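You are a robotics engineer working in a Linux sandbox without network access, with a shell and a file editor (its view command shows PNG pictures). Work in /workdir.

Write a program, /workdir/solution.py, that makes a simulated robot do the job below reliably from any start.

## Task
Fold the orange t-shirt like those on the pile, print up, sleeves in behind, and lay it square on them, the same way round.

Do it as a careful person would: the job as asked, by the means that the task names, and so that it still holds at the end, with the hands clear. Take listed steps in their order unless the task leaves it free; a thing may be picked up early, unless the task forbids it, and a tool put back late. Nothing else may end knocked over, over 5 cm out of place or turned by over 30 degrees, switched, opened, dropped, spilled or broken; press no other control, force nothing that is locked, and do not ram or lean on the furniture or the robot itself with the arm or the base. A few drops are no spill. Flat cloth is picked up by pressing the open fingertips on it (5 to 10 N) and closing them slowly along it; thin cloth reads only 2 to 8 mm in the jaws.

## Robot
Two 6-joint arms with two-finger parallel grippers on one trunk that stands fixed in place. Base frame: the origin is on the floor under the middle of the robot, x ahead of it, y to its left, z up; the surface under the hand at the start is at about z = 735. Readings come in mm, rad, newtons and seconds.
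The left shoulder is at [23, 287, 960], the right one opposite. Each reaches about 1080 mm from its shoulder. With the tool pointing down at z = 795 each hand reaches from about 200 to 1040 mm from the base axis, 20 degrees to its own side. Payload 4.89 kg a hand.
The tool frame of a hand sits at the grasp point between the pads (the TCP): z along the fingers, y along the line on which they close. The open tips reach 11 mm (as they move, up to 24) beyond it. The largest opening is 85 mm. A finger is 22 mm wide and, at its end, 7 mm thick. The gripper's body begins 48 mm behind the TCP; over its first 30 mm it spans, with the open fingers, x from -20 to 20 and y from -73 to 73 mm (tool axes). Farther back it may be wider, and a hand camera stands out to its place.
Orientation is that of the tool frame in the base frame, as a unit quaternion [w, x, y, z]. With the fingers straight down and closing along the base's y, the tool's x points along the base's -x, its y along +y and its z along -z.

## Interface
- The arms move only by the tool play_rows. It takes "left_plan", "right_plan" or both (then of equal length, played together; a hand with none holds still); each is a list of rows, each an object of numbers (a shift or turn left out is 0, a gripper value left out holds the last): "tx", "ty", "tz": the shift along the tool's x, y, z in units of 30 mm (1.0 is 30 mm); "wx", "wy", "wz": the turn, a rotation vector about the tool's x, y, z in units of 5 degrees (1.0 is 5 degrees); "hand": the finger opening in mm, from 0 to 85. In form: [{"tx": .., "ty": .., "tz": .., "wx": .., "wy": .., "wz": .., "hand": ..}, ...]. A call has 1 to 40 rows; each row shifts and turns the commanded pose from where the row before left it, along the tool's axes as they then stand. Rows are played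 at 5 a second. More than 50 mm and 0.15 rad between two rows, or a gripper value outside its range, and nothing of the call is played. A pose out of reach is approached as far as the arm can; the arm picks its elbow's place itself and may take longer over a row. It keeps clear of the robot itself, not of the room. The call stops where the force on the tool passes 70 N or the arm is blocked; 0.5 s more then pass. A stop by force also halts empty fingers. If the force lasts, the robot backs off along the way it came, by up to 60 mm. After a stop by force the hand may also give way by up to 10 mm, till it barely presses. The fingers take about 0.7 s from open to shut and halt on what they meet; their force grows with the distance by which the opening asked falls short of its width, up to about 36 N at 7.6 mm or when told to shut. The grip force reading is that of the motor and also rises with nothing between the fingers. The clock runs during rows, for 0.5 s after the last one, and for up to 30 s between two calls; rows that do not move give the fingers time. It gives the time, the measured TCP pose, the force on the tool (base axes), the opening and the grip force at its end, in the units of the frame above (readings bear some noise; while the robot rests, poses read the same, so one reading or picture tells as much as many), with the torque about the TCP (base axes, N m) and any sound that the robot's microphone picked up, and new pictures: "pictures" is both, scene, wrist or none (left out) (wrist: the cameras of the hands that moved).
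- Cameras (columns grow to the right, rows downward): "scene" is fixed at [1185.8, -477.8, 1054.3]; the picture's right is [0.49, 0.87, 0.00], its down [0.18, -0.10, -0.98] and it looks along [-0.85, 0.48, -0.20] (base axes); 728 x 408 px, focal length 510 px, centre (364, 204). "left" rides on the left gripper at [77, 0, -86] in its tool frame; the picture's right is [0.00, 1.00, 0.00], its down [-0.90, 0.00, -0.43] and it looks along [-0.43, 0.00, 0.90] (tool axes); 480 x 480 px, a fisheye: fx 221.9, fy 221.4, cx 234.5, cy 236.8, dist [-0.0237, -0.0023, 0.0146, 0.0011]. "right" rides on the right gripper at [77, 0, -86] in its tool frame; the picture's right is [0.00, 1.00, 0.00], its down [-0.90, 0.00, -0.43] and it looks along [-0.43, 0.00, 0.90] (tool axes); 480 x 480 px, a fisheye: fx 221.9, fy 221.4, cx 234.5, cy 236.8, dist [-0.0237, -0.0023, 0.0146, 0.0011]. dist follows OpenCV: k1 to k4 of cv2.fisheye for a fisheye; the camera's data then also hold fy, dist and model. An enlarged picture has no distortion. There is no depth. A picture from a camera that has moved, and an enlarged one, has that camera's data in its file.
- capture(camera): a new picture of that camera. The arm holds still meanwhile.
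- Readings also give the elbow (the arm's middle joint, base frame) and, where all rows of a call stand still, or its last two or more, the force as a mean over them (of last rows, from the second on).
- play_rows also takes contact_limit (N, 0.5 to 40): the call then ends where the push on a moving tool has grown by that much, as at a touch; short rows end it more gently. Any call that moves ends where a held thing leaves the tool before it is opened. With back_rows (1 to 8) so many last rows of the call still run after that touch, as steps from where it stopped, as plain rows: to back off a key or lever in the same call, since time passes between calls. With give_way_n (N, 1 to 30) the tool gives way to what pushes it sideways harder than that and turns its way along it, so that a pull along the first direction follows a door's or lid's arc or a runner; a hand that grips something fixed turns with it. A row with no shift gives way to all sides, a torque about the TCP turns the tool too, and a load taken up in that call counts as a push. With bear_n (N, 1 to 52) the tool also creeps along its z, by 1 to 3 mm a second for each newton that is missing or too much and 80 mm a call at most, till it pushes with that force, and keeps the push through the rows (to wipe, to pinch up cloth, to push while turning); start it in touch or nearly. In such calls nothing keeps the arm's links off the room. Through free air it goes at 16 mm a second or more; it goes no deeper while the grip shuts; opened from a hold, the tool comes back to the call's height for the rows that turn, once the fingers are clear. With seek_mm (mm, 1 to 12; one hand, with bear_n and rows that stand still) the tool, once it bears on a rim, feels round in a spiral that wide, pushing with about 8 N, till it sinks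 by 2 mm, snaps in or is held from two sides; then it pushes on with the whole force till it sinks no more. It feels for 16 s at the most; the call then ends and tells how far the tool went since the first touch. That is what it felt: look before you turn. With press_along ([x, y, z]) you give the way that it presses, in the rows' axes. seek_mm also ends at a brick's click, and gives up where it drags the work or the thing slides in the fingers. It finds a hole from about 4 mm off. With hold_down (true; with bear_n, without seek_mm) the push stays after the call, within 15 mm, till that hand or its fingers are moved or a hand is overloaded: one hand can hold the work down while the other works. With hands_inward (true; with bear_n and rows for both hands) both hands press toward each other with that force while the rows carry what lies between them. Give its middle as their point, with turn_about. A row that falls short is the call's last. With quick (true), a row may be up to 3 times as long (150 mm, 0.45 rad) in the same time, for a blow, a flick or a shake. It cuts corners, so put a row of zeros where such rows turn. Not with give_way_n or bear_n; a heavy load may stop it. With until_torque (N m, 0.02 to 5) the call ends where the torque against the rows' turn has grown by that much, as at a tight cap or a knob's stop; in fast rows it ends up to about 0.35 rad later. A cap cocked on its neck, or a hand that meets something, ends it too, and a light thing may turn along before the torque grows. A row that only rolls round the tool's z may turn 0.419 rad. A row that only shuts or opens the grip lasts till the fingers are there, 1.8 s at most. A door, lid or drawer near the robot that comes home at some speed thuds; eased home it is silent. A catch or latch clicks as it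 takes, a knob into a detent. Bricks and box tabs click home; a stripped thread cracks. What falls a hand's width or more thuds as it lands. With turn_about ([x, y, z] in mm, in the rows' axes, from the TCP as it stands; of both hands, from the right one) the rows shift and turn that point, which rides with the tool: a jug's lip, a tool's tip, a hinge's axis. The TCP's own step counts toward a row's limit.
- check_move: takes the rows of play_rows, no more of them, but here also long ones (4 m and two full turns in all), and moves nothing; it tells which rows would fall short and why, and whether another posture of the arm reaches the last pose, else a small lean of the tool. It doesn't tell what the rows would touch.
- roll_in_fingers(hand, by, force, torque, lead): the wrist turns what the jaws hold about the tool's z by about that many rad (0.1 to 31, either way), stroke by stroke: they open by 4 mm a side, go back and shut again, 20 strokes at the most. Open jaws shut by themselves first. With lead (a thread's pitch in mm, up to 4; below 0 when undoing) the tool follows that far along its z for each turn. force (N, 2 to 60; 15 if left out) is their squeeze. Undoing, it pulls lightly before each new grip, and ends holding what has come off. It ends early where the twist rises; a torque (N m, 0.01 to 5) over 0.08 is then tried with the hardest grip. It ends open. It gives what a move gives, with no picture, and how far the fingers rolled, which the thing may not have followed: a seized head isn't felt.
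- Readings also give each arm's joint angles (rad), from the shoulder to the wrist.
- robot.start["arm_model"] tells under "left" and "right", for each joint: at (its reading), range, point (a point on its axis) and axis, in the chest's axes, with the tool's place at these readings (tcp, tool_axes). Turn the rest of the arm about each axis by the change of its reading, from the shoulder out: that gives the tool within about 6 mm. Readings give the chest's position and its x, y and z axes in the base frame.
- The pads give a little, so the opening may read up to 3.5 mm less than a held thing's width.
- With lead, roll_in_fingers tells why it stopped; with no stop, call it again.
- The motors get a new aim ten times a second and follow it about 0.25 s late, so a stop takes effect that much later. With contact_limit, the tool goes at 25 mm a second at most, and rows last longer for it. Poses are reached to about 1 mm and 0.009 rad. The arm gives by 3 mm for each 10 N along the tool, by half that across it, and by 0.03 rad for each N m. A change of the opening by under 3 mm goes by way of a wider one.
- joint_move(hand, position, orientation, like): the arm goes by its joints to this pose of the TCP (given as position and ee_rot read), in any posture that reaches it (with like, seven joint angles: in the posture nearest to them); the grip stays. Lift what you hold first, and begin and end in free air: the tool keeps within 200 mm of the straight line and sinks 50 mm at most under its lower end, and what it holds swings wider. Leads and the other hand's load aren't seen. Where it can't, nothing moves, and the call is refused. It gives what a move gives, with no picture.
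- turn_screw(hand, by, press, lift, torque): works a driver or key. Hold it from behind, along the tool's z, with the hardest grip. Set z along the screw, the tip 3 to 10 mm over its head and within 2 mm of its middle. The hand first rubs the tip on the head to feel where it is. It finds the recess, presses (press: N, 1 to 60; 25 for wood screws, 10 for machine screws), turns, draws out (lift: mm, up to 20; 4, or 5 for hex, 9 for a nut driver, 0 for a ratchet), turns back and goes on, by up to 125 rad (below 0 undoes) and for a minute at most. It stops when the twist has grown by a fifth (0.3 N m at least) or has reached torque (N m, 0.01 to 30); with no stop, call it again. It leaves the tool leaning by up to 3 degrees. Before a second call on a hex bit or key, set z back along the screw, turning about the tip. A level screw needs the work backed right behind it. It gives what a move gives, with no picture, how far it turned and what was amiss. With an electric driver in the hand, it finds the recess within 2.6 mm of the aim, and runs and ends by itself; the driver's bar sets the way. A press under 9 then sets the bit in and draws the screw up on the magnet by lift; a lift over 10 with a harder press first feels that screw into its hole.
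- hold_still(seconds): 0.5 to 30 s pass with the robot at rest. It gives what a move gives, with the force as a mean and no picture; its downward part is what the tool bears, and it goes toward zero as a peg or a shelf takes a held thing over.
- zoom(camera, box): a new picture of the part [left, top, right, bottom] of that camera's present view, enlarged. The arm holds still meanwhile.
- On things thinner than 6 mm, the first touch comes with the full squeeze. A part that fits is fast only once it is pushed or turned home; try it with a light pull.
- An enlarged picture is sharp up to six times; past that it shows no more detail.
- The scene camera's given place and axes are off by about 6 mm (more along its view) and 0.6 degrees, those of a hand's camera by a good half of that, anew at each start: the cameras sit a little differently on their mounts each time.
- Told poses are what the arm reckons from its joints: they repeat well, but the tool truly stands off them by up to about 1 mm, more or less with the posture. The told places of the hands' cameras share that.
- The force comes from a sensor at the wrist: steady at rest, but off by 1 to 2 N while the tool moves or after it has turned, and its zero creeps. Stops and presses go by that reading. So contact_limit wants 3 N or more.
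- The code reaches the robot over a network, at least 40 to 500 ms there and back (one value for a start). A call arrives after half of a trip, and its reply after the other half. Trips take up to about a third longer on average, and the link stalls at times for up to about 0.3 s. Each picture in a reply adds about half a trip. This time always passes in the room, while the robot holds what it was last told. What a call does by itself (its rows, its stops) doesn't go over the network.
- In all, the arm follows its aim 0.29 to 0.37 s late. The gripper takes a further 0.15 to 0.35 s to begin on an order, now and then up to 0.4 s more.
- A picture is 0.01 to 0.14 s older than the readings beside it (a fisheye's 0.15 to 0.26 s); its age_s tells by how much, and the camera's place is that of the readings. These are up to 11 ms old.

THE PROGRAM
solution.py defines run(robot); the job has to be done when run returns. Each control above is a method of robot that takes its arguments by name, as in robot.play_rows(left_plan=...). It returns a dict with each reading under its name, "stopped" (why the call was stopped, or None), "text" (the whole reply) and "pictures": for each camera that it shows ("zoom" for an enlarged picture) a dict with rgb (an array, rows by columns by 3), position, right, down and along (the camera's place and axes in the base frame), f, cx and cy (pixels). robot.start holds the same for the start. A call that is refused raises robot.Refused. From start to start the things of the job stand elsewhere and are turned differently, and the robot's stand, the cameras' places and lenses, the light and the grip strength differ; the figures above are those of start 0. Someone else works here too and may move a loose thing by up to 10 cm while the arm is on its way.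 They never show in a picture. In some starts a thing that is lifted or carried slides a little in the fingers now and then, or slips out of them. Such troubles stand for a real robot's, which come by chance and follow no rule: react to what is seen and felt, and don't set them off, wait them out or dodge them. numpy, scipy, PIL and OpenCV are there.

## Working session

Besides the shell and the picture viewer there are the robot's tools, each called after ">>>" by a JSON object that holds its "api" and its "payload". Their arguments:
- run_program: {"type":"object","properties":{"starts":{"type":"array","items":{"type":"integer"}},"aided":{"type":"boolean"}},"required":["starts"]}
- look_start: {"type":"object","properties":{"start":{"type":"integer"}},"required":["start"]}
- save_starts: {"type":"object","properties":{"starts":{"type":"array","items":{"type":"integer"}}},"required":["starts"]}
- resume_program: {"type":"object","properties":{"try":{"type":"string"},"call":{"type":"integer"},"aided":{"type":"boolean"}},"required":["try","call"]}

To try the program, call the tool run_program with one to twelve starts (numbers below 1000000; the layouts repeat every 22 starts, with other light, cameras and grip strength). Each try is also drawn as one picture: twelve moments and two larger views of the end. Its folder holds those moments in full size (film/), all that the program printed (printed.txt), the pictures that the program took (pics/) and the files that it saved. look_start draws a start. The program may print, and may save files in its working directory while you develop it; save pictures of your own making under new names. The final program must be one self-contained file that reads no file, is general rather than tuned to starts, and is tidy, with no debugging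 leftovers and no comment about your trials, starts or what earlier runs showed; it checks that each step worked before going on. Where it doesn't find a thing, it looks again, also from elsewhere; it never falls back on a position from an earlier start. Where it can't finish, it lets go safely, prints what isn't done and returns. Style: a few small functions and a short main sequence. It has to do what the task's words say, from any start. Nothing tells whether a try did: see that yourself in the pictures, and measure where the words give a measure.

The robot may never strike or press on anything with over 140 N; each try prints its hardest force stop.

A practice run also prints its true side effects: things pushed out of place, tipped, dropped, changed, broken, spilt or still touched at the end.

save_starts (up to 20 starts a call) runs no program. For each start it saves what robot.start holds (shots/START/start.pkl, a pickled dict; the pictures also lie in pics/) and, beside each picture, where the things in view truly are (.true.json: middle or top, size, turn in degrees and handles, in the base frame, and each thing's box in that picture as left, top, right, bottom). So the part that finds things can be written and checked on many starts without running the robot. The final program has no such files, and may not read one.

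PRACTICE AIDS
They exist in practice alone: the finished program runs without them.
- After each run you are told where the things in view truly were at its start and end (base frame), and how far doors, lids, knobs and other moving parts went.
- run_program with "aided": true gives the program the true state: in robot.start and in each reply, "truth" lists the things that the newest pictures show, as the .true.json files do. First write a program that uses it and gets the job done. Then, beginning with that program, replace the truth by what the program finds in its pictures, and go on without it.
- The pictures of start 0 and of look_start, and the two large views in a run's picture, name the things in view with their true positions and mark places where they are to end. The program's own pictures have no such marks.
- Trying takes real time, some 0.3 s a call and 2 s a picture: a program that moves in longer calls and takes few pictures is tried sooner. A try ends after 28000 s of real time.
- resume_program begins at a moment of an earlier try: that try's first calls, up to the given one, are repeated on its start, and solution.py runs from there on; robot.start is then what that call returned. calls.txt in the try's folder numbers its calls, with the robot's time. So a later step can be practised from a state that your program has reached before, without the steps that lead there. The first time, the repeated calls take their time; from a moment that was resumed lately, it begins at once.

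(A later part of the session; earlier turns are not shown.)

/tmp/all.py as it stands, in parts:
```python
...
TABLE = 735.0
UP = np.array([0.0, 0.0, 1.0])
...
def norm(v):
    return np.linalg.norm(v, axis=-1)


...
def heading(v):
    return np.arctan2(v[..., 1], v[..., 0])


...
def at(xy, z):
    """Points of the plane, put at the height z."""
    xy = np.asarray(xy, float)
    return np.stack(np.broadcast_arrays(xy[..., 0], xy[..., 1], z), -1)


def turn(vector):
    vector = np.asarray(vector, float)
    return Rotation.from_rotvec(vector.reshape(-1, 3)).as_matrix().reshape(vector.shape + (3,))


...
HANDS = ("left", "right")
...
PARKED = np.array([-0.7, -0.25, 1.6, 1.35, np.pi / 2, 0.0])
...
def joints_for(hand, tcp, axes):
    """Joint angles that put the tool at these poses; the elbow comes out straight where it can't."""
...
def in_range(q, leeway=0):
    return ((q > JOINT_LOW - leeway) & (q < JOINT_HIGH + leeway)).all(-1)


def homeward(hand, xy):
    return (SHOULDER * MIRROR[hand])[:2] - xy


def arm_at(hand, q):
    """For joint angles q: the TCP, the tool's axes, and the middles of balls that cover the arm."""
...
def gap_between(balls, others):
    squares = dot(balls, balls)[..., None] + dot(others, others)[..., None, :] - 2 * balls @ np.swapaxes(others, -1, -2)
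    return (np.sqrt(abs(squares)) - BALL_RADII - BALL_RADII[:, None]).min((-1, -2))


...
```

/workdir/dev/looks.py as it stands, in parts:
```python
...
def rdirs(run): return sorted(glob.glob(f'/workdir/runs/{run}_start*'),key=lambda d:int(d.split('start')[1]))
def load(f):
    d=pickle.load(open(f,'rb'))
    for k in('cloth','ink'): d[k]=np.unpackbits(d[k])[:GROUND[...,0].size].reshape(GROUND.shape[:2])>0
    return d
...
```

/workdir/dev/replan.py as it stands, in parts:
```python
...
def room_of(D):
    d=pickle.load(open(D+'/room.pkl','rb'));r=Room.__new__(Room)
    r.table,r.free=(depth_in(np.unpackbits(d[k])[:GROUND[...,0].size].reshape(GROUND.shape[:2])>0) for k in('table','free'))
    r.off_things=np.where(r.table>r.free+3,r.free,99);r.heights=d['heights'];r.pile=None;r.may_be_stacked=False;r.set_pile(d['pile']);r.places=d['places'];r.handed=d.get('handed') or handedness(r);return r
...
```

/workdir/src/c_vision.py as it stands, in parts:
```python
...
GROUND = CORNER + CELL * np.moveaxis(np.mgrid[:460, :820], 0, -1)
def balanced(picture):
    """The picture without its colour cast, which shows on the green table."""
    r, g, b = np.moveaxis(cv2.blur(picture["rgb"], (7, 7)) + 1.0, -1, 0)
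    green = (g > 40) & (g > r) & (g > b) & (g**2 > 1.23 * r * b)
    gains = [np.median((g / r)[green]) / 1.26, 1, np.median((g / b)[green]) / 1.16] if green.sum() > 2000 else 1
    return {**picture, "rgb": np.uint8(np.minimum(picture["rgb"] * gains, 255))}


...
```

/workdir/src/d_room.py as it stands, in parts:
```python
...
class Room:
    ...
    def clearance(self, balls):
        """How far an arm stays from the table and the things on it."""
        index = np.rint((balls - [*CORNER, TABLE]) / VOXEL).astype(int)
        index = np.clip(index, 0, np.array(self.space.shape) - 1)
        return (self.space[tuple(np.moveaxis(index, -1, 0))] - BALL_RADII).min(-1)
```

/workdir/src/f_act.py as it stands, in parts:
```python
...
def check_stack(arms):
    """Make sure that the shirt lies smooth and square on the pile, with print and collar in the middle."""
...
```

```bash
cd /workdir && cat src/g_shirt.py src/h_spread.py
```

```text
# ---------------------------------------------------------------- the shirt

# Left halves of outlines, from the neck round to the middle of the lower edge; x points to the collar.
FLAT = np.array([[228, 0], [230, 35], [238, 57], [230, 70], [198, 170], [130, 285], [46, 230], [70, 176],
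                 [-238, 172], [-238, 0]], float)
STRIP = np.array([*FLAT[:4], [219, 102], [-238, 89], [-238, 0]])
PACK = np.array([*STRIP[:5], [0, 96], [0, 0]]) - [119, 0]
DIAGONAL = 570.0


def outline(left_half, right_half=None):
    return trace(np.concatenate([left_half, (left_half if right_half is None else right_half)[::-1] * [1, -1]]))


def sleeveless(line):
    return line[(abs(line[:, 1]) < 170) | (line[:, 0] < 25)]


BODY = sleeveless(outline(FLAT))
LOWER_HALF = BODY[BODY[:, 0] < -30]
UPPER_HALF = BODY[BODY[:, 0] > -70]
YOKE = BODY[BODY[:, 0] > 208]
COLLAR = trace([[224, 88], *FLAT[3::-1], *FLAT[1:4] * [1, -1], [224, -88]], 3)


class Shirt(namedtuple("Shirt", "pose depth printed picture", defaults=(None, False, None))):
    """The shirt's pose, a map of how deep each spot lies in it, and whether its print shows; or a pose to come."""

    def points(self):
        return GROUND[self.depth > 0]

    def hold(self, x, y, normal, grip=THIN):
        """The hold on the edge that runs near a point of the shirt, with the outward normal in degrees."""
        spot, steps = within(self.pose, x, y, normal * DEG), np.arange(-110, 51)
        if self.depth is None:
            return within(spot, -grip.bite)
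        inside = value_at(self.depth, spot[:2] + np.outer(steps, toward(spot[2]))) > 0
        if not inside.any():
            raise Setback("an edge of the shirt is missing")
        return within(spot, steps[inside].max() - grip.bite)

    def tips(self, spots):
        """Holds at these points of the edge, but none close to an earlier one."""
        points, holds = self.points(), []
        for spot in spots:
            hold = within(np.r_[spot, heading(spot - points[norm(points - spot) < 60].mean(0))], -THIN.bite)
            if all(span([hold, other]) > 45 for other in holds):
                holds.append(hold)
        return holds

    def ends(self, origin):
        """Holds at the outermost points, the farthest from origin first."""
        hull = cv2.convexHull(np.float32(self.points()))[:, 0]
        return self.tips(hull[np.argsort(-norm(hull - origin[:2]))])

    def sleeves(self):
        """Holds at the tips of the sleeves, with 1 for the shirt's own left one and -1 for the right."""
        for side in (1, -1):
            tip, corner = placed([FLAT[5] * [1, side], FLAT[-2] * [1, -side]], self.pose)
            for end in [end for end in self.ends(corner) if norm(end[:2] - tip) < 150][:1]:
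                yield end, -side if self.printed else side

    def likely_sleeves(self):
        """Holds at the corners; first come those that are sharp and have a notch like an armpit beside them."""
        points, rim = self.points(), GROUND[abs(self.depth) < CELL]
        hull = cv2.convexHull(np.float32(rim))
        notch = np.array([cv2.pointPolygonTest(hull, point, True) for point in rim])
        return self.tips(sorted(self.corners(), key=lambda corner: (norm(points - corner) < 100).sum() / 50
                                - notch[norm(rim - corner) < 130].max()))

    def corners(self):
        return cv2.approxPolyDP(cv2.convexHull(np.float32(self.points())), 12, True)[:, 0]

    def depth_at(self, points):
        return value_at(self.depth, placed(points, self.pose))

    def misfits(self, line):
        return abs(self.depth_at(line))

    def misfit(self, line):
        return np.minimum(self.misfits(line), 30).mean()

    def collar_offset(self):
        """How far the collar lies to the left of its place, whatever the slope of the shoulders."""
        shifts = np.arange(-22, 23)
        depths = self.depth_at(COLLAR[:, None] + np.outer(shifts, [0, 1]))
        return shifts[np.polyfit(COLLAR[:, 1], depths, 3, full=True)[1].argmin()]

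    def overhang(self, line):
        """How far the cloth reaches beyond an outline."""
        polygon = np.float32(placed(line, self.pose))
        return -min(cv2.pointPolygonTest(polygon, corner, True) for corner in self.corners().tolist())

    def fitted(self, line, guesses=()):
        """The shirt with the pose, near its present one or a guess, at which this line follows its edge best."""
        guesses = [self.pose, *self.pose + at(70 * toward(np.arange(6) * np.pi / 3), 0), *guesses]
        return min((self._replace(pose=refine(line, self.depth, pose)) for pose in guesses),
                   key=lambda fit: fit.misfit(line))


def find_hem(shirt):
    """The shirt with its true pose if its lower half lies flat; else None."""
    guesses = [within(between(*pair), -FLAT[-1, 0]) for pair in permutations(shirt.corners(), 2)
               if 240 < norm(pair[0] - pair[1]) < 380]
    fit = shirt.fitted(LOWER_HALF, guesses)
    return fit if fit.misfit(LOWER_HALF) < 8.5 and fit.depth_at([-90, 0]) > 135 else None


def find_shoulders(shirt):
    """The shirt with its true pose if its shoulders and one sleeve lie flat; else None."""
    fits = [(7.5, None)]
    for side, (tip, other) in product((1, -1), permutations(shirt.corners(), 2)):
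        if norm(tip - other) > 400:
            line = trace(np.concatenate([FLAT[7::-1], FLAT[:5] * [1, -1]]) * [1, side])
            guess = within(np.r_[tip, between(*[tip, other][::side])[2]], *FLAT[5] * [-1, -side])
            fit = shirt._replace(pose=refine(line, shirt.depth, guess))
            if (fit.depth_at([[120, 0], FLAT[6] * [1, side]]) > [75, -15]).all():
                fits.append((fit.misfit(line), fit))
    return min(fits, key=first)[1]


def find_yoke(shirt):
    """The shirt with its true pose if its upper half lies flat about where it is expected; else None."""
    fit = shirt.fitted(UPPER_HALF)
    near = abs(wrap(fit.pose[2] - shirt.pose[2])) < 0.35 and span([fit.pose, shirt.pose]) < 95
    return fit if near and fit.misfit(UPPER_HALF) < 9 and fit.depth_at([60, 0]) > 125 else None


# ---------------------------------------------------------------- ways to spread the shirt out

# An edge by which two hands spread the shirt: where the left one may take it (x, y, normal; the best first),
# and the descents for it with their costs.
Edge = namedtuple("Edge", "name spots descents")
SHOULDERS = Edge("shoulders", [(201, 158, 25), (197, 171, 50), (192, 180, 70)], [(0, trailing(430, 1.3))])
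HEM = Edge("hem", [(-238, -y, 180) for y in (150, 132, 114, 98, 82)],
           [((45 - drag) / 20, trailing(455, 1.3, drag)) for drag in (45, 15, -15, -50, -90)])


def pinching(room, holds):
    """What it costs to take the cloth up at these holds together."""
    return effort(room, [Option(0, dragging(holds, holds[0], holds[:1], 0), None)])


def trails(room, ends):
    """Hang the shirt from an end and trail it out where the hands can get at both its tips.

    Each end comes with the side to which it is to go: 1 for the left, -1 for the right.
    """
    tips = np.array([[0, 0, 0], [2 * THIN.bite - DIAGONAL, 0, np.pi]])
    cone = [[50, 20], [-225, 95], [-455, 130], [-535, 80]]
    spots, pairs = list(islice(sites(room, cone, [tips[:, None, :2]], 0), 400)), []
    for side in (1, -1):
        places = ((cost + pinching(room, [within(site, *tip) for tip in tips]), site)
                  for cost, site in spots if side * np.sin(site[2]) > 0.4)
        for cost, site in islice((place for place in places if place[0] < np.inf), 20):
            pairs += [(cost + 2 * rank + 30 * (side != wish), end, site) for rank, (end, wish) in enumerate(ends)]
    for cost, end, site in sorted(pairs, key=first):
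        level = (PILE_HEIGHT + 10) * (value_at(room.off_pile, end[:2]) < -20)
        ways = next(laying([end], end, site, np.cos(site[2] - end[2]) < 0, trailing(DIAGONAL - 25, 1.6), 1, level))
        yield Option(cost, ways, within(site, -240))


def stretches(room, left, right):
    """Hang the shirt between two ends that lie far apart, and lay it out with them on these sides."""
    width = span([left, right])
    widen = np.clip(510 / (width + 1), 1, 1.04)
    shape = [[15, widen * width / 2 + 40], [-100, 250], [-235, 190], [-375, 150]]
    jobs = [[[[-60, 240]], [[-350, -80]]], [[[-60, -240]], [[-350, 80]]]]
    for cost, site in sites(room, shape, jobs, -10) if width > 440 else ():
        ahead = np.cos(site[2])
        holds = [left, right] if ahead > 0 else [right, left]
        ways = next(laying(holds, between(*holds), site, False, trailing(360, 1.3), widen))
        yield Option(cost + 5 * (abs(ahead) < 0.5) + 3 * (ahead * room.handed > 0), ways, within(site, -150))


def grip_spots(room, shirt, edge):
    """The best two spots of an edge at which the hands can pinch it together."""
    ranks = sorted(product(range(len(edge.spots)), repeat=2), key=lambda pair: (max(pair), -min(pair)))
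    pairs = [(edge.spots[i], np.multiply(edge.spots[j], [1, -1, -1])) for i, j in ranks]
    return next((pair for pair in pairs if pinching(room, [shirt.hold(*spot) for spot in pair]) < np.inf), pairs[0])


def spreads(room, shirt, edge, places, flip):
    """Hang the shirt from an edge and lay it flat at one of these places."""
    spots = grip_spots(room, shirt, edge)
    holds = [shirt.hold(*spot) for spot in spots]
    for cost, site, descent in sorted(((cost + more, site, descent) for cost, site in places
                                       for more, descent in edge.descents), key=first):
        flat = [Shirt(site).hold(*spot) for spot in spots]
        widen = np.clip((span(flat) + 8) / span(holds), 1, 1.09)
        for ways in laying(holds, between(*holds), between(*flat), flip, descent, widen):
            yield Option(cost, ways, site)


def folding_places(room):
    """Poses of the flat shirt at which the hands can lay it down and make all its folds, with their costs."""
    def costs(shirt):
        yield effort(room, side_folds(shirt, -1))
        yield effort(room, side_folds(shirt, 1))
        yield effort(room, half_folds(room, Shirt(within(shirt.pose, -5))))
        yield effort(room, [landing(room, shirt.pose)])
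        yield 5 * crowding(value_at(room.off_pile, placed(YOKE + [30, 0], shirt.pose)).min(), -60, 50)
        yield 6 * (abs(wrap(shirt.pose[2] - room.pile[2])) < 0.42)
        yield 4 * (effort(room, half_folds(room, Shirt(within(shirt.pose, -30)))) == np.inf)
        yield 0.6 * min(effort(room, spreads(room, shirt, HEM, [(0, shirt.pose)], False)), 15)

    side = np.array([[[90, 228], [90, -8]], [[-155, 141], [-155, 40]]])
    hem = np.array([[-211, 66], [-20, 66]])
    jobs = [side, side * [1, -1], [[[180, 150]] * 2, [[180, -150]] * 2], [hem, hem * [1, -1]]]
    candidates = islice(sites(room, [*FLAT[:5], [135, 265], [25, 240], *FLAT[7:]], jobs, -27, 20), 400)
    places = ((1.3 * cost + total(costs(Shirt(site))), site) for cost, site in candidates)
    places = sorted(islice((place for place in places if place[0] < np.inf), 70), key=first)
    if not places:
        raise Setback("there is no room to fold the shirt")
    return places


def landing(room, site):
    """The end of the ways that spread the shirt by its shoulders."""
    option = next(spreads(room, Shirt(site), SHOULDERS, [(0, site)], False))
    return option._replace(ways=[way[-4:] for way in option.ways])


def handedness(room):
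    """1 if at the best place the shirt's own left shoulder falls to the left hand, else -1."""
    option = landing(room, room.places[0][1])
    _, paths, _ = plans(room, [option])[0]
    return 1 if paths["left"].way is option.ways[0] else -1
```

```bash
cd /workdir && cat src/i_fold.py src/j_steps.py; cat /tmp/t13.py; cat dev/replan.py; cat /tmp/t28.py
```

```text
# ---------------------------------------------------------------- ways to fold the shirt

CREASE = np.array([[219.0, 114.0], [-238.0, 90.0]])


def side_folds(shirt, side, offset=0):
    """Turn one side of the shirt, with its sleeve, over onto its back; offset shifts the crease at the shoulder."""
    crease = between(*placed(CREASE * [1, side] + [[0, offset], [0, 0]], shirt.pose)[::-side])
    for (x, y), low in product(((108, 266), (85, 252)), (-216, -185, -155, -125)):
        ways = [folding(shirt.hold(x, y * side, 105 * side), crease, 26, 0.85, 1.4),
                folding(shirt.hold(low, 168 * side, 90 * side), crease, 18, 0.65, 0.9)]
        yield Option((108 - x) / 10 + (low + 216) / 20, ways, shirt.pose)


def half_folds(room, shirt, spots=(66, -66)):
    """Turn the hem up behind the collar."""
    holds = [shirt.hold(-238, y, 180, THICK) for y in spots]
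    hem = relative(np.mean(holds, 0)[:2], shirt.pose)[0] - THICK.bite
    crease = within(shirt.pose, (hem + 225) / 2, 0, np.pi)
    for pull in (0, 70, 110, 150, 195, 245):
        ways = [folding(hold, crease, 34, 0.6, 1.3, pull) for hold in holds]
        pack = within(shirt.pose, 116 - pull)
        yield Option(pull / 100 + hemmed_in(room, pack, -40), ways, pack)


def hemmed_in(room, pack, least):
    return 5 * crowding(value_at(room.open, placed(outline(PACK), pack)).min(), least, 50)


def fold_edge(pack):
    """Holds on the fold that are equally far from the collar, so that the pack hangs straight from them."""
    holds = np.array([pack.hold(PACK[-1, 0], y, 180, THICKEST) for y in (75, -75)])
    return [within(pack.pose, relative(holds[:, :2], pack.pose)[:, 0].mean(), y, np.pi) for y in (75, -75)]


def carries(room, pack, steps=21):
    """Hang the pack from its fold as far out over the pile's collars as the hands get, and draw it onto the pile."""
    holds = fold_edge(pack)
    beyond = np.array([[280, 255, 0.2, 1], [280, 218, 0.2, 1], [172, 208, 0.35, 1],
                       [99, 165, 0.5, 0.8], [51, 105, 0.6, 0.8], [0, 63, 0.7, 0.8]])
    above = np.array([[160, 240, 1.2, 1.1], [160, 222, 1.2, 1.1], [135, 210, 1.1, 1.1],
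                      [90, 182, 1.0, 1], [42, 130, 0.9, 1], [0, 63, 0.8, 1]])
    lingering = [4, 1, 1, 1, 1, 1]
    for share in np.linspace(0, 1, steps)**0.7:
        descent = np.repeat(beyond + share * (above - beyond), lingering, 0)
        for ways in laying(holds, between(*holds[::-1]), within(room.pile, -98, 0, np.pi), True, descent, 1.03):
            yield Option(40 * share**4, ways, room.pile)


def carrying(room, pose):
    """What it costs to carry a pack from there to the pile."""
    return effort(room, carries(room, Shirt(pose), 6))


def tows(room, pack):
    """Tow the pack by its fold, along an arc, to where it can be taken up for the pile."""
    holds, options = fold_edge(pack), []
    for spin, length, skid in product(np.linspace(-1.8, 1.8, 13), (70, 130, 200, 280), range(-180, 181, 60)):
        poses = [pack.pose]
        for turning in (1, 1, 1, 1, 1, 0):
            poses.append(within(poses[-1], -length / 6, turning * skid / 5, turning * spin / 5))
        cost = abs(spin) + length / 200 + 250 * spin**2 / length + abs(skid) / 20
        if abs(wrap(poses[-1][2] - room.pile[2])) > 0.6:
            cost += max(hemmed_in(room, pose, 0) for pose in poses[2:])
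            options.append(Option(cost, dragging(holds, pack.pose, poses, 0.5), poses[-1]))
    for option in sorted(options, key=first):
        if effort(room, [option]) < np.inf:
            yield option._replace(cost=option.cost + carrying(room, option.outcome))


# ---------------------------------------------------------------- the steps of the job

# Seconds after which no more spreading is tried, and that a new attempt takes at the least.
PATIENCE, ATTEMPT = 2700, 500


def persist(step, arms, *arguments):
    """Carry out a step; where something is missed, look again and have another go."""
    for arms.misses in range(4):
        try:
            return step(arms, *arguments)
        except Miss as miss:
            reason = str(miss)
            print("Looking again:", reason)
    raise Setback(reason)


def make_out(shirt):
    """The edges by which the shirt can be spread, each with the shirt at the pose that this edge tells."""
    hem = find_hem(shirt)
    top = find_yoke(hem or shirt) or not hem and find_shoulders(shirt)
    if top and shows_neckline(top.picture, within(top.pose, 226), 5) and not hem:
        top = top._replace(printed=True)
    return [(edge, fit) for edge, fit in ((HEM, hem), (SHOULDERS, top)) if fit]


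def ready_to_fold(room, shirt, leeway):
    parts = patch(within(shirt.pose, 95), [210, 240]), patch(within(shirt.pose, -90), [220, 300]) & (shirt.depth > 15)
    if (shirt.printed or shirt.depth_at([[110, side * (200 - 2 * leeway)] for side in (1, -1)]).min() < 0
            or shirt.misfit(YOKE) > 5.5 + leeway / 4 or np.percentile(shirt.misfits(BODY), 95) > 12 + leeway
            or max(rumpling(shirt.picture, part, 5) for part in parts) > 0.11 + 0.008 * leeway):
        return False
    folds = side_folds(shirt, 1), side_folds(shirt, -1), half_folds(room, Shirt(within(shirt.pose, -5)))
    return all(plans(room, options, 1) for options in folds)


def spreads_in_a_row(done):
    return len(list(takewhile(lambda name: name in (SHOULDERS.name, HEM.name), done[::-1])))


def moves(room, shirt, edges, done):
    """What would bring the shirt nearer to lying flat, the most direct first, as (name, options)."""
    if spreads_in_a_row(done) < 8:
        for edge, fit in edges[::-1] if done[-1:] == [HEM.name] else edges:
            yield edge.name, spreads(room, fit, edge, room.places, fit.printed)
    for edge, fit in edges[:1]:
        sleeves = [(sleeve, side * room.handed) for sleeve, side in fit.sleeves()]
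        for sleeve, side in sleeves if edge is HEM and done[-2:] != ["stretch"] * 2 else ():
            yield "stretch", stretches(room, *[sleeve, shirt.ends(sleeve)[0]][::side])
        yield "trail", trails(room, sleeves[::(-1)**done.count("trail")])
    if shirt and done[-1:] == ["trail"]:
        near = shirt.ends(within(shirt.pose, -2000))[0]
        ends = shirt.ends(near)
        yield "stretch", stretches(room, *sorted([near, ends[0]], key=lambda end: -end[1]))
        yield "trail", trails(room, [(end, room.handed) for end in ends])
    elif shirt and done:
        ends = shirt.likely_sleeves()
        ends.insert(0, ends.pop(done.count("stretch") % 3 == 2))
        yield "trail", trails(room, [(end, room.handed) for end in ends])
    if shirt:
        yield "trail", trails(room, [(end, -1) for end in shirt.ends(shirt.points().mean(0))])
    if room.may_be_stacked:
        holds = np.roll([[70, 65, 1], [-80, 0, np.pi], [0, 0, 0], [70, -65, -1]], -len(done), 0)
        yield "lift", trails(room, [(within(room.pile, *hold), 1) for hold in holds])


def unfold(arms, pose, done):
    """Make the next move toward a flat shirt; tell the shirt's pose and the move's name, or None if it is flat."""
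    room, shirt = arms.room, look_at_shirt(arms, pose, 500, 5)
    if not room.places:
        room.places = folding_places(room)
        room.handed = handedness(room)
    edges = make_out(shirt) if shirt and done[-1:] != ["trail"] else []
    if done and len(edges) == 2:
        body = edges[0][1].fitted(BODY)
        if ready_to_fold(room, body, np.clip(3 * spreads_in_a_row(done) - 2, 0, 10)):
            return body.pose, None
    for name, options in moves(room, shirt, edges, done):
        choices = plans(room, options)
        if choices:
            return perform(arms, shirt, choices), name
    raise Setback("the hands can't get at the shirt" if shirt else "the shirt is nowhere to be seen")


def lay_flat(arms, pose):
    """Get the shirt lying flat and print down where the hands can fold it."""
    done = []
    while arms.state["time"] < PATIENCE:
        pose, name = persist(unfold, arms, pose, done)
        if not name:
            return pose
        done.append(name)
    raise Setback("the shirt won't lie flat")


def recognise(arms, pose, line, thickness, tolerance, overhang=np.inf):
    """The shirt, which the step before should have left with this outline."""
    shirt = look_at_shirt(arms, pose, 460, thickness)
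    shirt = shirt and shirt.fitted(line)
    if not shirt or np.percentile(shirt.misfits(line), 90) > tolerance or shirt.overhang(line) > overhang:
        raise Setback("the shirt doesn't lie as it should")
    return shirt


def fold_side(arms, pose, line, side):
    shirt = recognise(arms, pose, line, 6, 20)
    return perform(arms, shirt, plans(arms.room, side_folds(shirt, side, 0.8 * shirt.collar_offset())))


def fold_in_half(arms, pose):
    room, shirt = arms.room, recognise(arms, pose, outline(STRIP), 10, 18, 24)
    choices = plans(room, half_folds(room, shirt), 6) or plans(room, half_folds(room, shirt, [0]))
    choices.sort(key=lambda plan: plan[0] + min(carrying(room, plan[2]), 50))
    return perform(arms, shirt, choices, THICK)


def deliver(arms, pose, may_tow):
    """Carry the pack to the pile, or else tow it to where it can be carried from; tell where it then lies."""
    room = arms.room
    look_at_pile(arms, room.pile[:2])
    pack = recognise(arms, pose, outline(PACK), 15, 18, 30)
    choices = plans(room, carries(room, pack))
    cost = choices[0][0] if choices else np.inf
    if may_tow and cost > 15:
        choices = [plan for plan in plans(room, tows(room, pack)) if plan[0] < cost - 5] or choices
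    return perform(arms, pack, choices, THICKEST, 150)


def fold_and_stack(arms, pose):
    pose = lay_flat(arms, pose)
    arms.room.may_be_stacked = False
    pose = persist(fold_side, arms, pose, BODY, 1)
    pose = persist(fold_side, arms, pose, sleeveless(outline(STRIP, FLAT)), -1)
    pose = persist(fold_in_half, arms, pose)
    arms.room.may_be_stacked = True
    for may_tow in (True, True, False):
        pose = persist(deliver, arms, pose, may_tow)
        if pose is arms.room.pile:
            return check_stack(arms)


def do_job(arms):
    pose = persist(survey, arms)
    for _ in range(12):
        try:
            return fold_and_stack(arms, pose)
        except Setback as setback:
            if arms.state["time"] > PATIENCE - ATTEMPT:
                raise
            print("Starting over:", setback)
            if arms.room.places:
                pose = arms.room.places[0][1]
            elif not arms.room.may_be_stacked:
                pose = persist(survey, arms)
    raise Setback("too many tries went wrong")


def run(robot):
    arms = Arms(robot)
    try:
        do_job(arms)
        print("The shirt lies folded on the pile.")
    except (Setback, robot.Refused) as reason:
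        print("Not done: the shirt is not folded neatly on the pile;", reason)
        let_go(arms, HANDS)
exec(open('/workdir/dev/replan.py').read())
class Ar: misses=0
def perform(arms,shirt,choices,*a): print('   ',len(choices),round(choices[0][0]),f3(choices[0][2]));return choices[0][2]
look_at_pile=lambda *a:0
for st,n,fn,args in ((200,167,unfold,[['stretch','shoulders']]),(200,253,unfold,[['shoulders','hem']]),(200,401,unfold,[['trail','stretch']]),(208,255,unfold,[['trail','stretch']]),(201,22,unfold,[[]]),(201,304,fold_in_half,[]),(201,340,deliver,[True]),(201,248,unfold,[['hem']])):
    D=f'/workdir/runs/046_start{st}';a=Ar();a.room=room_of(D);s=shirt_of(f'{D}/look{n:04d}.pkl');look_at_shirt=lambda *k:s;t=time.time()
    r=fn(a,s.pose,*args);print(st,n,r[1] if fn is unfold else '',round(time.time()-t))
for f in sorted(glob.glob('/workdir/runs/046*/final*.pkl')):
    d=pickle.load(open(f,'rb'));a.room.pile=d['pile'];view=lambda *k:balanced(d['pic'])
    try: check_stack(a);print(f[23:26],'ok',end='; ')
    except Setback as e: print(f[23:26],e,end='; ')
# replan.py RUNDIR LOOK DONE : what would unfold do on a saved look
__name__='x';exec(open('/workdir/dev/looks.py').read())
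def room_of(D):
    d=pickle.load(open(D+'/room.pkl','rb'));r=Room.__new__(Room)
    r.table,r.free=(depth_in(np.unpackbits(d[k])[:GROUND[...,0].size].reshape(GROUND.shape[:2])>0) for k in('table','free'))
    r.off_things=np.where(r.table>r.free+3,r.free,99);r.heights=d['heights'];r.pile=None;r.set_pile(d['pile']);r.places=d['places'];r.handed=d.get('handed') or handedness(r);return r
def shirt_of(f): d=load(f);return Shirt(d['pose'],depth_in(d['cloth']),d['ink'].sum()*CELL**2>400,d['pic'])
class A: misses=0
import sys;sys.argv=sys.argv[:1]
exec(open('/tmp/p2.py').read())
ims=[]
for f in sorted(glob.glob('/workdir/runs/04[6-8]_start*/final*.pkl')):
    d=pickle.load(open(f,'rb'));pile=d['pile'];picture=balanced(d['pic'])
    cloth, ink = cloth_in(picture, 55)
    cloth = largest(cloth & (norm(GROUND - pile[:2]) < 300))
    points = relative(GROUND[cloth], pile);r=np.c_[points,-points]
    im=cv2.resize(cv2.imread(f.replace('final','top').replace('pkl','png'))[30:370,40:360],(240,255))
    for i,t in enumerate((f[-17:-14]+' '+str((r.max(0)-np.percentile(r,97,axis=0)-6).round().astype(int)),str(np.ptp(points,axis=0).round().astype(int))+str(r.max(0).round().astype(int)))): cv2.putText(im,t,(2,12+238*i),0,.45,(0,0,0))
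    ims.append(im)
grid(ims,8)
```

```bash
cd /workdir && head -c 900 dev/looks.py; echo; sed -i 's/r.pile=None;r.set_pile/r.pile=None;r.may_be_stacked=False;r.set_pile/' dev/replan.py
cat > /tmp/t30.py <<'EOF'
exec(open('/workdir/dev/replan.py').read())
class Ar: misses=0
a=Ar();a.room=room_of('/workdir/runs/046_start200')
for f in sorted(glob.glob('/workdir/runs/04[6-8]*/final*.pkl')):
    d=pickle.load(open(f,'rb'));a.room.pile=d['pile'];view=lambda *k:balanced(d['pic'])
    try: check_stack(a);print(f[23:26],f[-8:-4],'ok')
    except Setback as e: print(f[23:26],f[-8:-4],e)
EOF
(timeout 500 python3 /tmp/t13.py > /tmp/t13.out 2>&1 &) ; timeout 300 python3 /tmp/t30.py; sleep 20; cat /tmp/t13.out | cut -c1-300
```

```text
exec(open('/workdir/dev/load.py').read())
def rdirs(run): return sorted(glob.glob(f'/workdir/runs/{run}_start*'),key=lambda d:int(d.split('start')[1]))
def load(f):
    d=pickle.load(open(f,'rb'))
    for k in('cloth','ink'): d[k]=np.unpackbits(d[k])[:GROUND[...,0].size].reshape(GROUND.shape[:2])>0
    return d
def tile(f,size=260,span=700,z=8,draw=None):
    d=load(f);c=np.array(cv2.minEnclosingCircle(np.float32(GROUND[d['cloth']]))[0]);k=span/size
    P=c-k*(np.moveaxis(np.mgrid[:size,:size],0,-1)-size/2)
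    im=np.uint8(np.moveaxis(colours_at(d['pic'],at(P,TABLE+z)),0,-1))[...,::-1].copy()
    px=lambda p:tuple(int(v) for v in ((c-np.asarray(p)[:2])/k+size/2)[::-1])
    if d['truth']:
        for t,p in zip('hhssn',d['truth']['own_corners']+[d['truth']['neck']]): cv2.putText(im,t,tuple(np.add(px(p),[-4,4]).tolist()),0,.45,(255,255,0))
    if 'line' in d:
        for p in d['line']: cv
198 0434 ok
201 0379 ok
203 0712 ok
205 0458 ok
208 0660 ok
209 0337 the shirt doesn't match the pile's edges
209 0687 the shirt doesn't match the pile's edges
210 0552 the shirt doesn't match the pile's edges
213 0362 ok
217 0327 the print is not in the middle
219 0376 ok
223 0651 the shirt doesn't match the pile's edges
224 0689 ok
226 0548 the shirt doesn't match the pile's edges
228 0535 ok
231 0375 the shirt doesn't match the pile's edges
231 0753 the shirt doesn't match the pile's edges
232 0375 ok
232 0763 the shirt doesn't match the pile's edges
233 0419 the print is not in the middle
234 0513 the shirt doesn't match the pile's edges
238 0401 the print is not in the middle
238 0766 ok
239 0341 the shirt doesn't match the pile's edges
241 0473 the shirt doesn't match the pile's edges
241 0795 ok
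244 0483 the shirt doesn't match the pile's edges
249 0520 ok
251 0362 the collar is not in the middle
253 0365 ok
255 0382 ok
256 0436 ok
258 0313 ok
259 0357 ok
262 0399 the print is not in the middle
```

```bash
cd /workdir && cat /tmp/p2.py | head -40; ls runs | tail -14; ls runs/048_start249 | head -50; cat dev/mk.sh
```

```text
__name__='x';exec(open('/workdir/dev/replan.py').read())
import re
def upright(f,line,x0,half,z,k=1.25):
    d=load(f);s=shirt_of(f).fitted(line);pose=within(s.pose,x0)
    G=np.moveaxis(np.mgrid[half[0]:-half[0]:-k,half[1]:-half[1]:-k],0,-1)
    im=np.uint8(np.moveaxis(colours_at(d['pic'],at(placed(G,pose),TABLE+z)),0,-1))[...,::-1].copy()
    px=lambda p:tuple(int(v) for v in ((np.array(half)-relative(np.asarray(p)[:2],pose))/k)[::-1])
    if d['truth']:
        for t,p in zip('hhssn',d['truth']['own_corners']+[d['truth']['neck']]): cv2.putText(im,t,tuple(np.add(px(p),[-4,4]).tolist()),0,.45,(255,255,0))
    for p in placed(line,s.pose): cv2.circle(im,px(p),0,(255,255,255))
    for h,w in d.get('ways',{}).items(): cv2.line(im,px(w[0]),px(w[0,:2]+27*toward(w[0,3])),(255,0,0) if h=='left' else (0,0,160),2)
    cv2.putText(im,f.split('start')[1].replace('/look',' ')[:-4],(2,12),0,.45,(0,255,255));return im
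def chain(D):
    out=[];cur=[];look=None
    for l in open(D+'/log.txt'):
        if l.startswith('look'): look=D+'/'+l[:8]+'.pkl'
        m=re.match(r'  (\w+) t=',l)
        if m:
            if m[1]=='unfold': cur=[]
            else: cur.append((m[1],look))
        if l.startswith('FINAL'): out.append(cur);cur=[]
    return list(zip(out,sorted(glob.glob(D+'/top*.png'))))
if len(sys.argv)>2:
  rows=[]
  for a in sys.argv[2:]:
    st,i=(a+':0').split(':')[:2];c,top=chain(f'/workdir/runs/{sys.argv[1]}_start{st}')[int(i)]
    F=lambda n:[f for m,f in c if m==n]
    ims=[upright(F('fold_side')[0],BODY,0,(280,280),5,2),upright(F('fold_side')[-1],sleeveless(outline(STRIP,FLAT)),0,(280,250),6,2),upright(F('fold_in_half')[-1],outline(STRIP),0,(280,160),10,2),upright(F('deliver')[-1],outline(PACK),0,(175,160),15),cv2.resize(cv2.imread(top)[25:375,40:360][:,::-1],(256,280))]
    rows.append(np.hstack(ims))
  cv2.imwrite('/workdir/v/a.png',np.vstack(rows))
047_start239
047_start241
048_start243
048_start244
048_start249
048_start251
048_start253
048_start254
048_start255
048_start256
048_start258
048_start259
048_start261
048_start262
calls.txt
film
film.png
final0520.pkl
log.txt
look0032.pkl
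look0094.pkl
look0136.pkl
look0172.pkl
look0212.pkl
look0248.pkl
look0253.pkl
look0288.pkl
look0324.pkl
look0393.pkl
look0464.pkl
pics
pilepic.pkl
printed.txt
room.pkl
side_0520.png
solution.py
top0520.png
cd /workdir; cat src/*.py dev/x.py dev/e.py dev/debug.py > solution.py; python3 -m pyflakes solution.py 2>/dev/null | grep -v redefinition | head; date
```

```bash
cd /workdir && python3 /tmp/t28.py; cat /tmp/t13.out | cut -c1-200
cat > /tmp/t31.py <<'EOF'
exec(open('/workdir/dev/replan.py').read())
for D in rdirs('048')+rdirs('047'):
    room=room_of(D);out=[]
    for hand in HANDS:
        handy = abs(norm(homeward(hand, GROUND)) - 730) < 130
        spot = GROUND[handy][room.open[handy].argmax()]
        axes = turn(heading(homeward(hand, spot)) * UP) @ turn([0, 1, 0]) @ np.diag([1, -1, -1])
        q=joints_for(hand, at(spot, TABLE + np.array([570,350,130.])), axes)
        b=arm_at(hand,q)[2]
        out.append(f"{hand} {spot.round()} open {room.open[handy].max():.0f} {in_range(q).astype(int)} clr {room.clearance(b).round()} gap {gap_between(b,arm_at(HANDS[hand=='left'],PARKED)[2]).round()} z {axes[:,2].round(1)}")
    print(D[-3:],*out)
EOF
timeout 400 python3 /tmp/t31.py
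```

```text
    4 49 [890, 10, -6]
200 167 hem 3
    4 39 [890, 10, -6]
200 253 shoulders 2
    4 2 [900, -95, -78]
200 401 trail 6
    4 1 [810, 290, 90]
208 255 trail 6
    4 1 [872, -71, -66]
201 22 trail 5
    5 3 [888, 9, -19]
201 304  5
    4 6 [648, -224, -48]
201 340  5
201 248 None 1
198 ok; 201 ok; 203 ok; 205 ok; 208 ok; 209 the shirt doesn't match the pile's edges; 209 the shirt doesn't match the pile's edges; 210 the shirt doesn't match the pile's edges; 213 ok; 217 the print 
243 left [720.  62.] open 268 [1 1 1] clr [150. 150.  82.] gap [362. 354. 380.] z [ 0.7 -0.4 -0.5] right [720.  62.] open 268 [1 1 1] clr [150. 150.  82.] gap [334. 324. 339.] z [ 0.7  0.5 -0.5]
244 left [815.  10.] open 214 [1 1 1] clr [150. 150.  82.] gap [346. 350. 388.] z [ 0.7 -0.4 -0.5] right [ 918. -438.] open 260 [1 1 1] clr [150. 150.  62.] gap [463. 463. 463.] z [ 0.8 -0.  -0.5]
249 left [805. 198.] open 249 [1 1 1] clr [150. 150.  82.] gap [379. 391. 449.] z [ 0.8 -0.2 -0.5] right [725. 122.] open 171 [1 1 1] clr [150. 150.  82.] gap [315. 308. 324.] z [ 0.7  0.5 -0.5]
251 left [712. -10.] open 259 [1 1 1] clr [150. 150.  82.] gap [349. 337. 353.] z [ 0.7 -0.5 -0.5] right [712. -10.] open 259 [1 1 1] clr [150. 150.  82.] gap [354. 342. 360.] z [ 0.7  0.4 -0.5]
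253 left [ 712. -140.] open 200 [1 1 1] clr [150. 150.  82.] gap [311. 302. 315.] z [ 0.6 -0.5 -0.5] right [ 900. -600.] open 280 [1 1 1] clr [150. 150.  62.] gap [469. 469. 469.] z [ 0.8 -0.2 -0.5]
254 left [835.  48.] open 279 [1 1 1] clr [150. 150.  82.] gap [356. 363. 405.] z [ 0.8 -0.4 -0.5] right [810.  -2.] open 254 [1 1 1] clr [150. 150.  82.] gap [344. 347. 384.] z [ 0.7  0.4 -0.5]
255 left [800.  52.] open 278 [1 1 1] clr [150. 150.  82.] gap [355. 358. 396.] z [ 0.8 -0.4 -0.5] right [ 890. -398.] open 315 [1 1 1] clr [150. 150.  82.] gap [439. 462. 462.] z [ 0.8  0.  -0.5]
256 left [832. 150.] open 229 [1 1 1] clr [150. 150.  82.] gap [375. 386. 438.] z [ 0.8 -0.3 -0.5] right [ 888. -498.] open 253 [1 1 1] clr [150. 150.  82.] gap [465. 465. 465.] z [ 0.8 -0.1 -0.5]
258 left [840. 100.] open 268 [1 1 1] clr [150. 150.  82.] gap [367. 376. 423.] z [ 0.8 -0.3 -0.5] right [ 918. -420.] open 269 [1 1 1] clr [150. 150.  74.] gap [458. 462. 462.] z [ 0.8 -0.  -0.5]
259 left [812.   5.] open 269 [1 1 1] clr [150. 150.  82.] gap [345. 348. 386.] z [ 0.7 -0.4 -0.5] right [ 918. -458.] open 294 [1 1 1] clr [150. 150.  82.] gap [463. 463. 463.] z [ 0.8 -0.  -0.5]
261 left [770. -65.] open 190 [1 1 1] clr [150. 150.  82.] gap [328. 326. 353.] z [ 0.7 -0.5 -0.5] right [848. -75.] open 250 [1 1 1] clr [150. 150.  77.] gap [363. 372. 418.] z [ 0.8  0.3 -0.5]
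262 left [812.   5.] open 301 [1 1 1] clr [150. 108.  46.] gap [345. 348. 386.] z [ 0.7 -0.4 -0.5] right [822. -22.] open 300 [1 1 1] clr [150. 150.  69.] gap [350. 354. 394.] z [ 0.7  0.4 -0.5]
222 left [815.  10.] open 211 [1 1 1] clr [150. 150.  82.] gap [346. 350. 388.] z [ 0.7 -0.4 -0.5] right [ 918. -432.] open 261 [1 1 1] clr [150. 150.  62.] gap [461. 463. 463.] z [ 0.8 -0.  -0.5]
223 left [848.  75.] open 237 [1 1 1] clr [150. 150.  82.] gap [363. 372. 418.] z [ 0.8 -0.3 -0.5] right [ 918. -468.] open 236 [1 1 1] clr [150. 150.  69.] gap [463. 463. 463.] z [ 0.8 -0.  -0.5]
224 left [828.  35.] open 268 [1 1 1] clr [150.  93.  26.] gap [353. 358. 399.] z [ 0.8 -0.4 -0.5] right [ 895. -215.] open 298 [1 1 1] clr [150. 150.  62.] gap [401. 418. 458.] z [ 0.8  0.2 -0.5]
226 left [835. 208.] open 284 [1 1 1] clr [150. 150.  82.] gap [385. 400. 453.] z [ 0.8 -0.2 -0.5] right [ 900. -240.] open 289 [1 1 1] clr [150. 150.  82.] gap [408. 426. 463.] z [ 0.8  0.2 -0.5]
228 left [888. 462.] open 356 [1 1 1] clr [150. 150.  82.] gap [455. 464. 464.] z [ 0.8  0.  -0.5] right [745.  98.] open 119 [1 1 1] clr [150. 150.  82.] gap [320. 315. 337.] z [ 0.7  0.5 -0.5]
231 left [ 710. -142.] open 197 [1 1 1] clr [150. 150.  82.] gap [310. 302. 314.] z [ 0.6 -0.6 -0.5] right [ 902. -592.] open 281 [1 1 1] clr [150. 150.  62.] gap [469. 469. 469.] z [ 0.8 -0.2 -0.5]
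232 left [832.  42.] open 281 [1 1 1] clr [150. 150.  82.] gap [355. 361. 403.] z [ 0.8 -0.4 -0.5] right [810.   0.] open 259 [1 1 1] clr [150. 150.  82.] gap [344. 347. 383.] z [ 0.7  0.4 -0.5]
233 left [815.  48.] open 282 [1 1 1] clr [150. 150.  82.] gap [354. 359. 399.] z [ 0.8 -0.4 -0.5] right [ 890. -402.] open 323 [1 1 1] clr [150. 150.  82.] gap [440. 462. 462.] z [ 0.8  0.  -0.5]
234 left [830. 138.] open 227 [1 1 1] clr [150. 150.  82.] gap [373. 382. 433.] z [ 0.8 -0.3 -0.5] right [ 895. -488.] open 255 [1 1 1] clr [150. 150.  82.] gap [464. 464. 464.] z [ 0.8 -0.1 -0.5]
238 left [865. 120.] open 271 [1 1 1] clr [150. 150.  82.] gap [375. 386. 437.] z [ 0.8 -0.3 -0.5] right [ 915. -340.] open 280 [1 1 1] clr [150. 150.  82.] gap [436. 459. 462.] z [ 0.8  0.1 -0.5]
239 left [768. -68.] open 184 [1 1 1] clr [150. 150.  82.] gap [327. 325. 351.] z [ 0.7 -0.5 -0.5] right [848. -78.] open 247 [1 1 1] clr [150. 150.  80.] gap [364. 372. 419.] z [ 0.8  0.3 -0.5]
241 left [828.  70.] open 267 [1 1 1] clr [150. 150.  82.] gap [360. 366. 410.] z [ 0.8 -0.3 -0.5] right [795.  25.] open 236 [1 1 1] clr [150. 150.  82.] gap [338. 339. 371.] z [ 0.7  0.4 -0.5]
```

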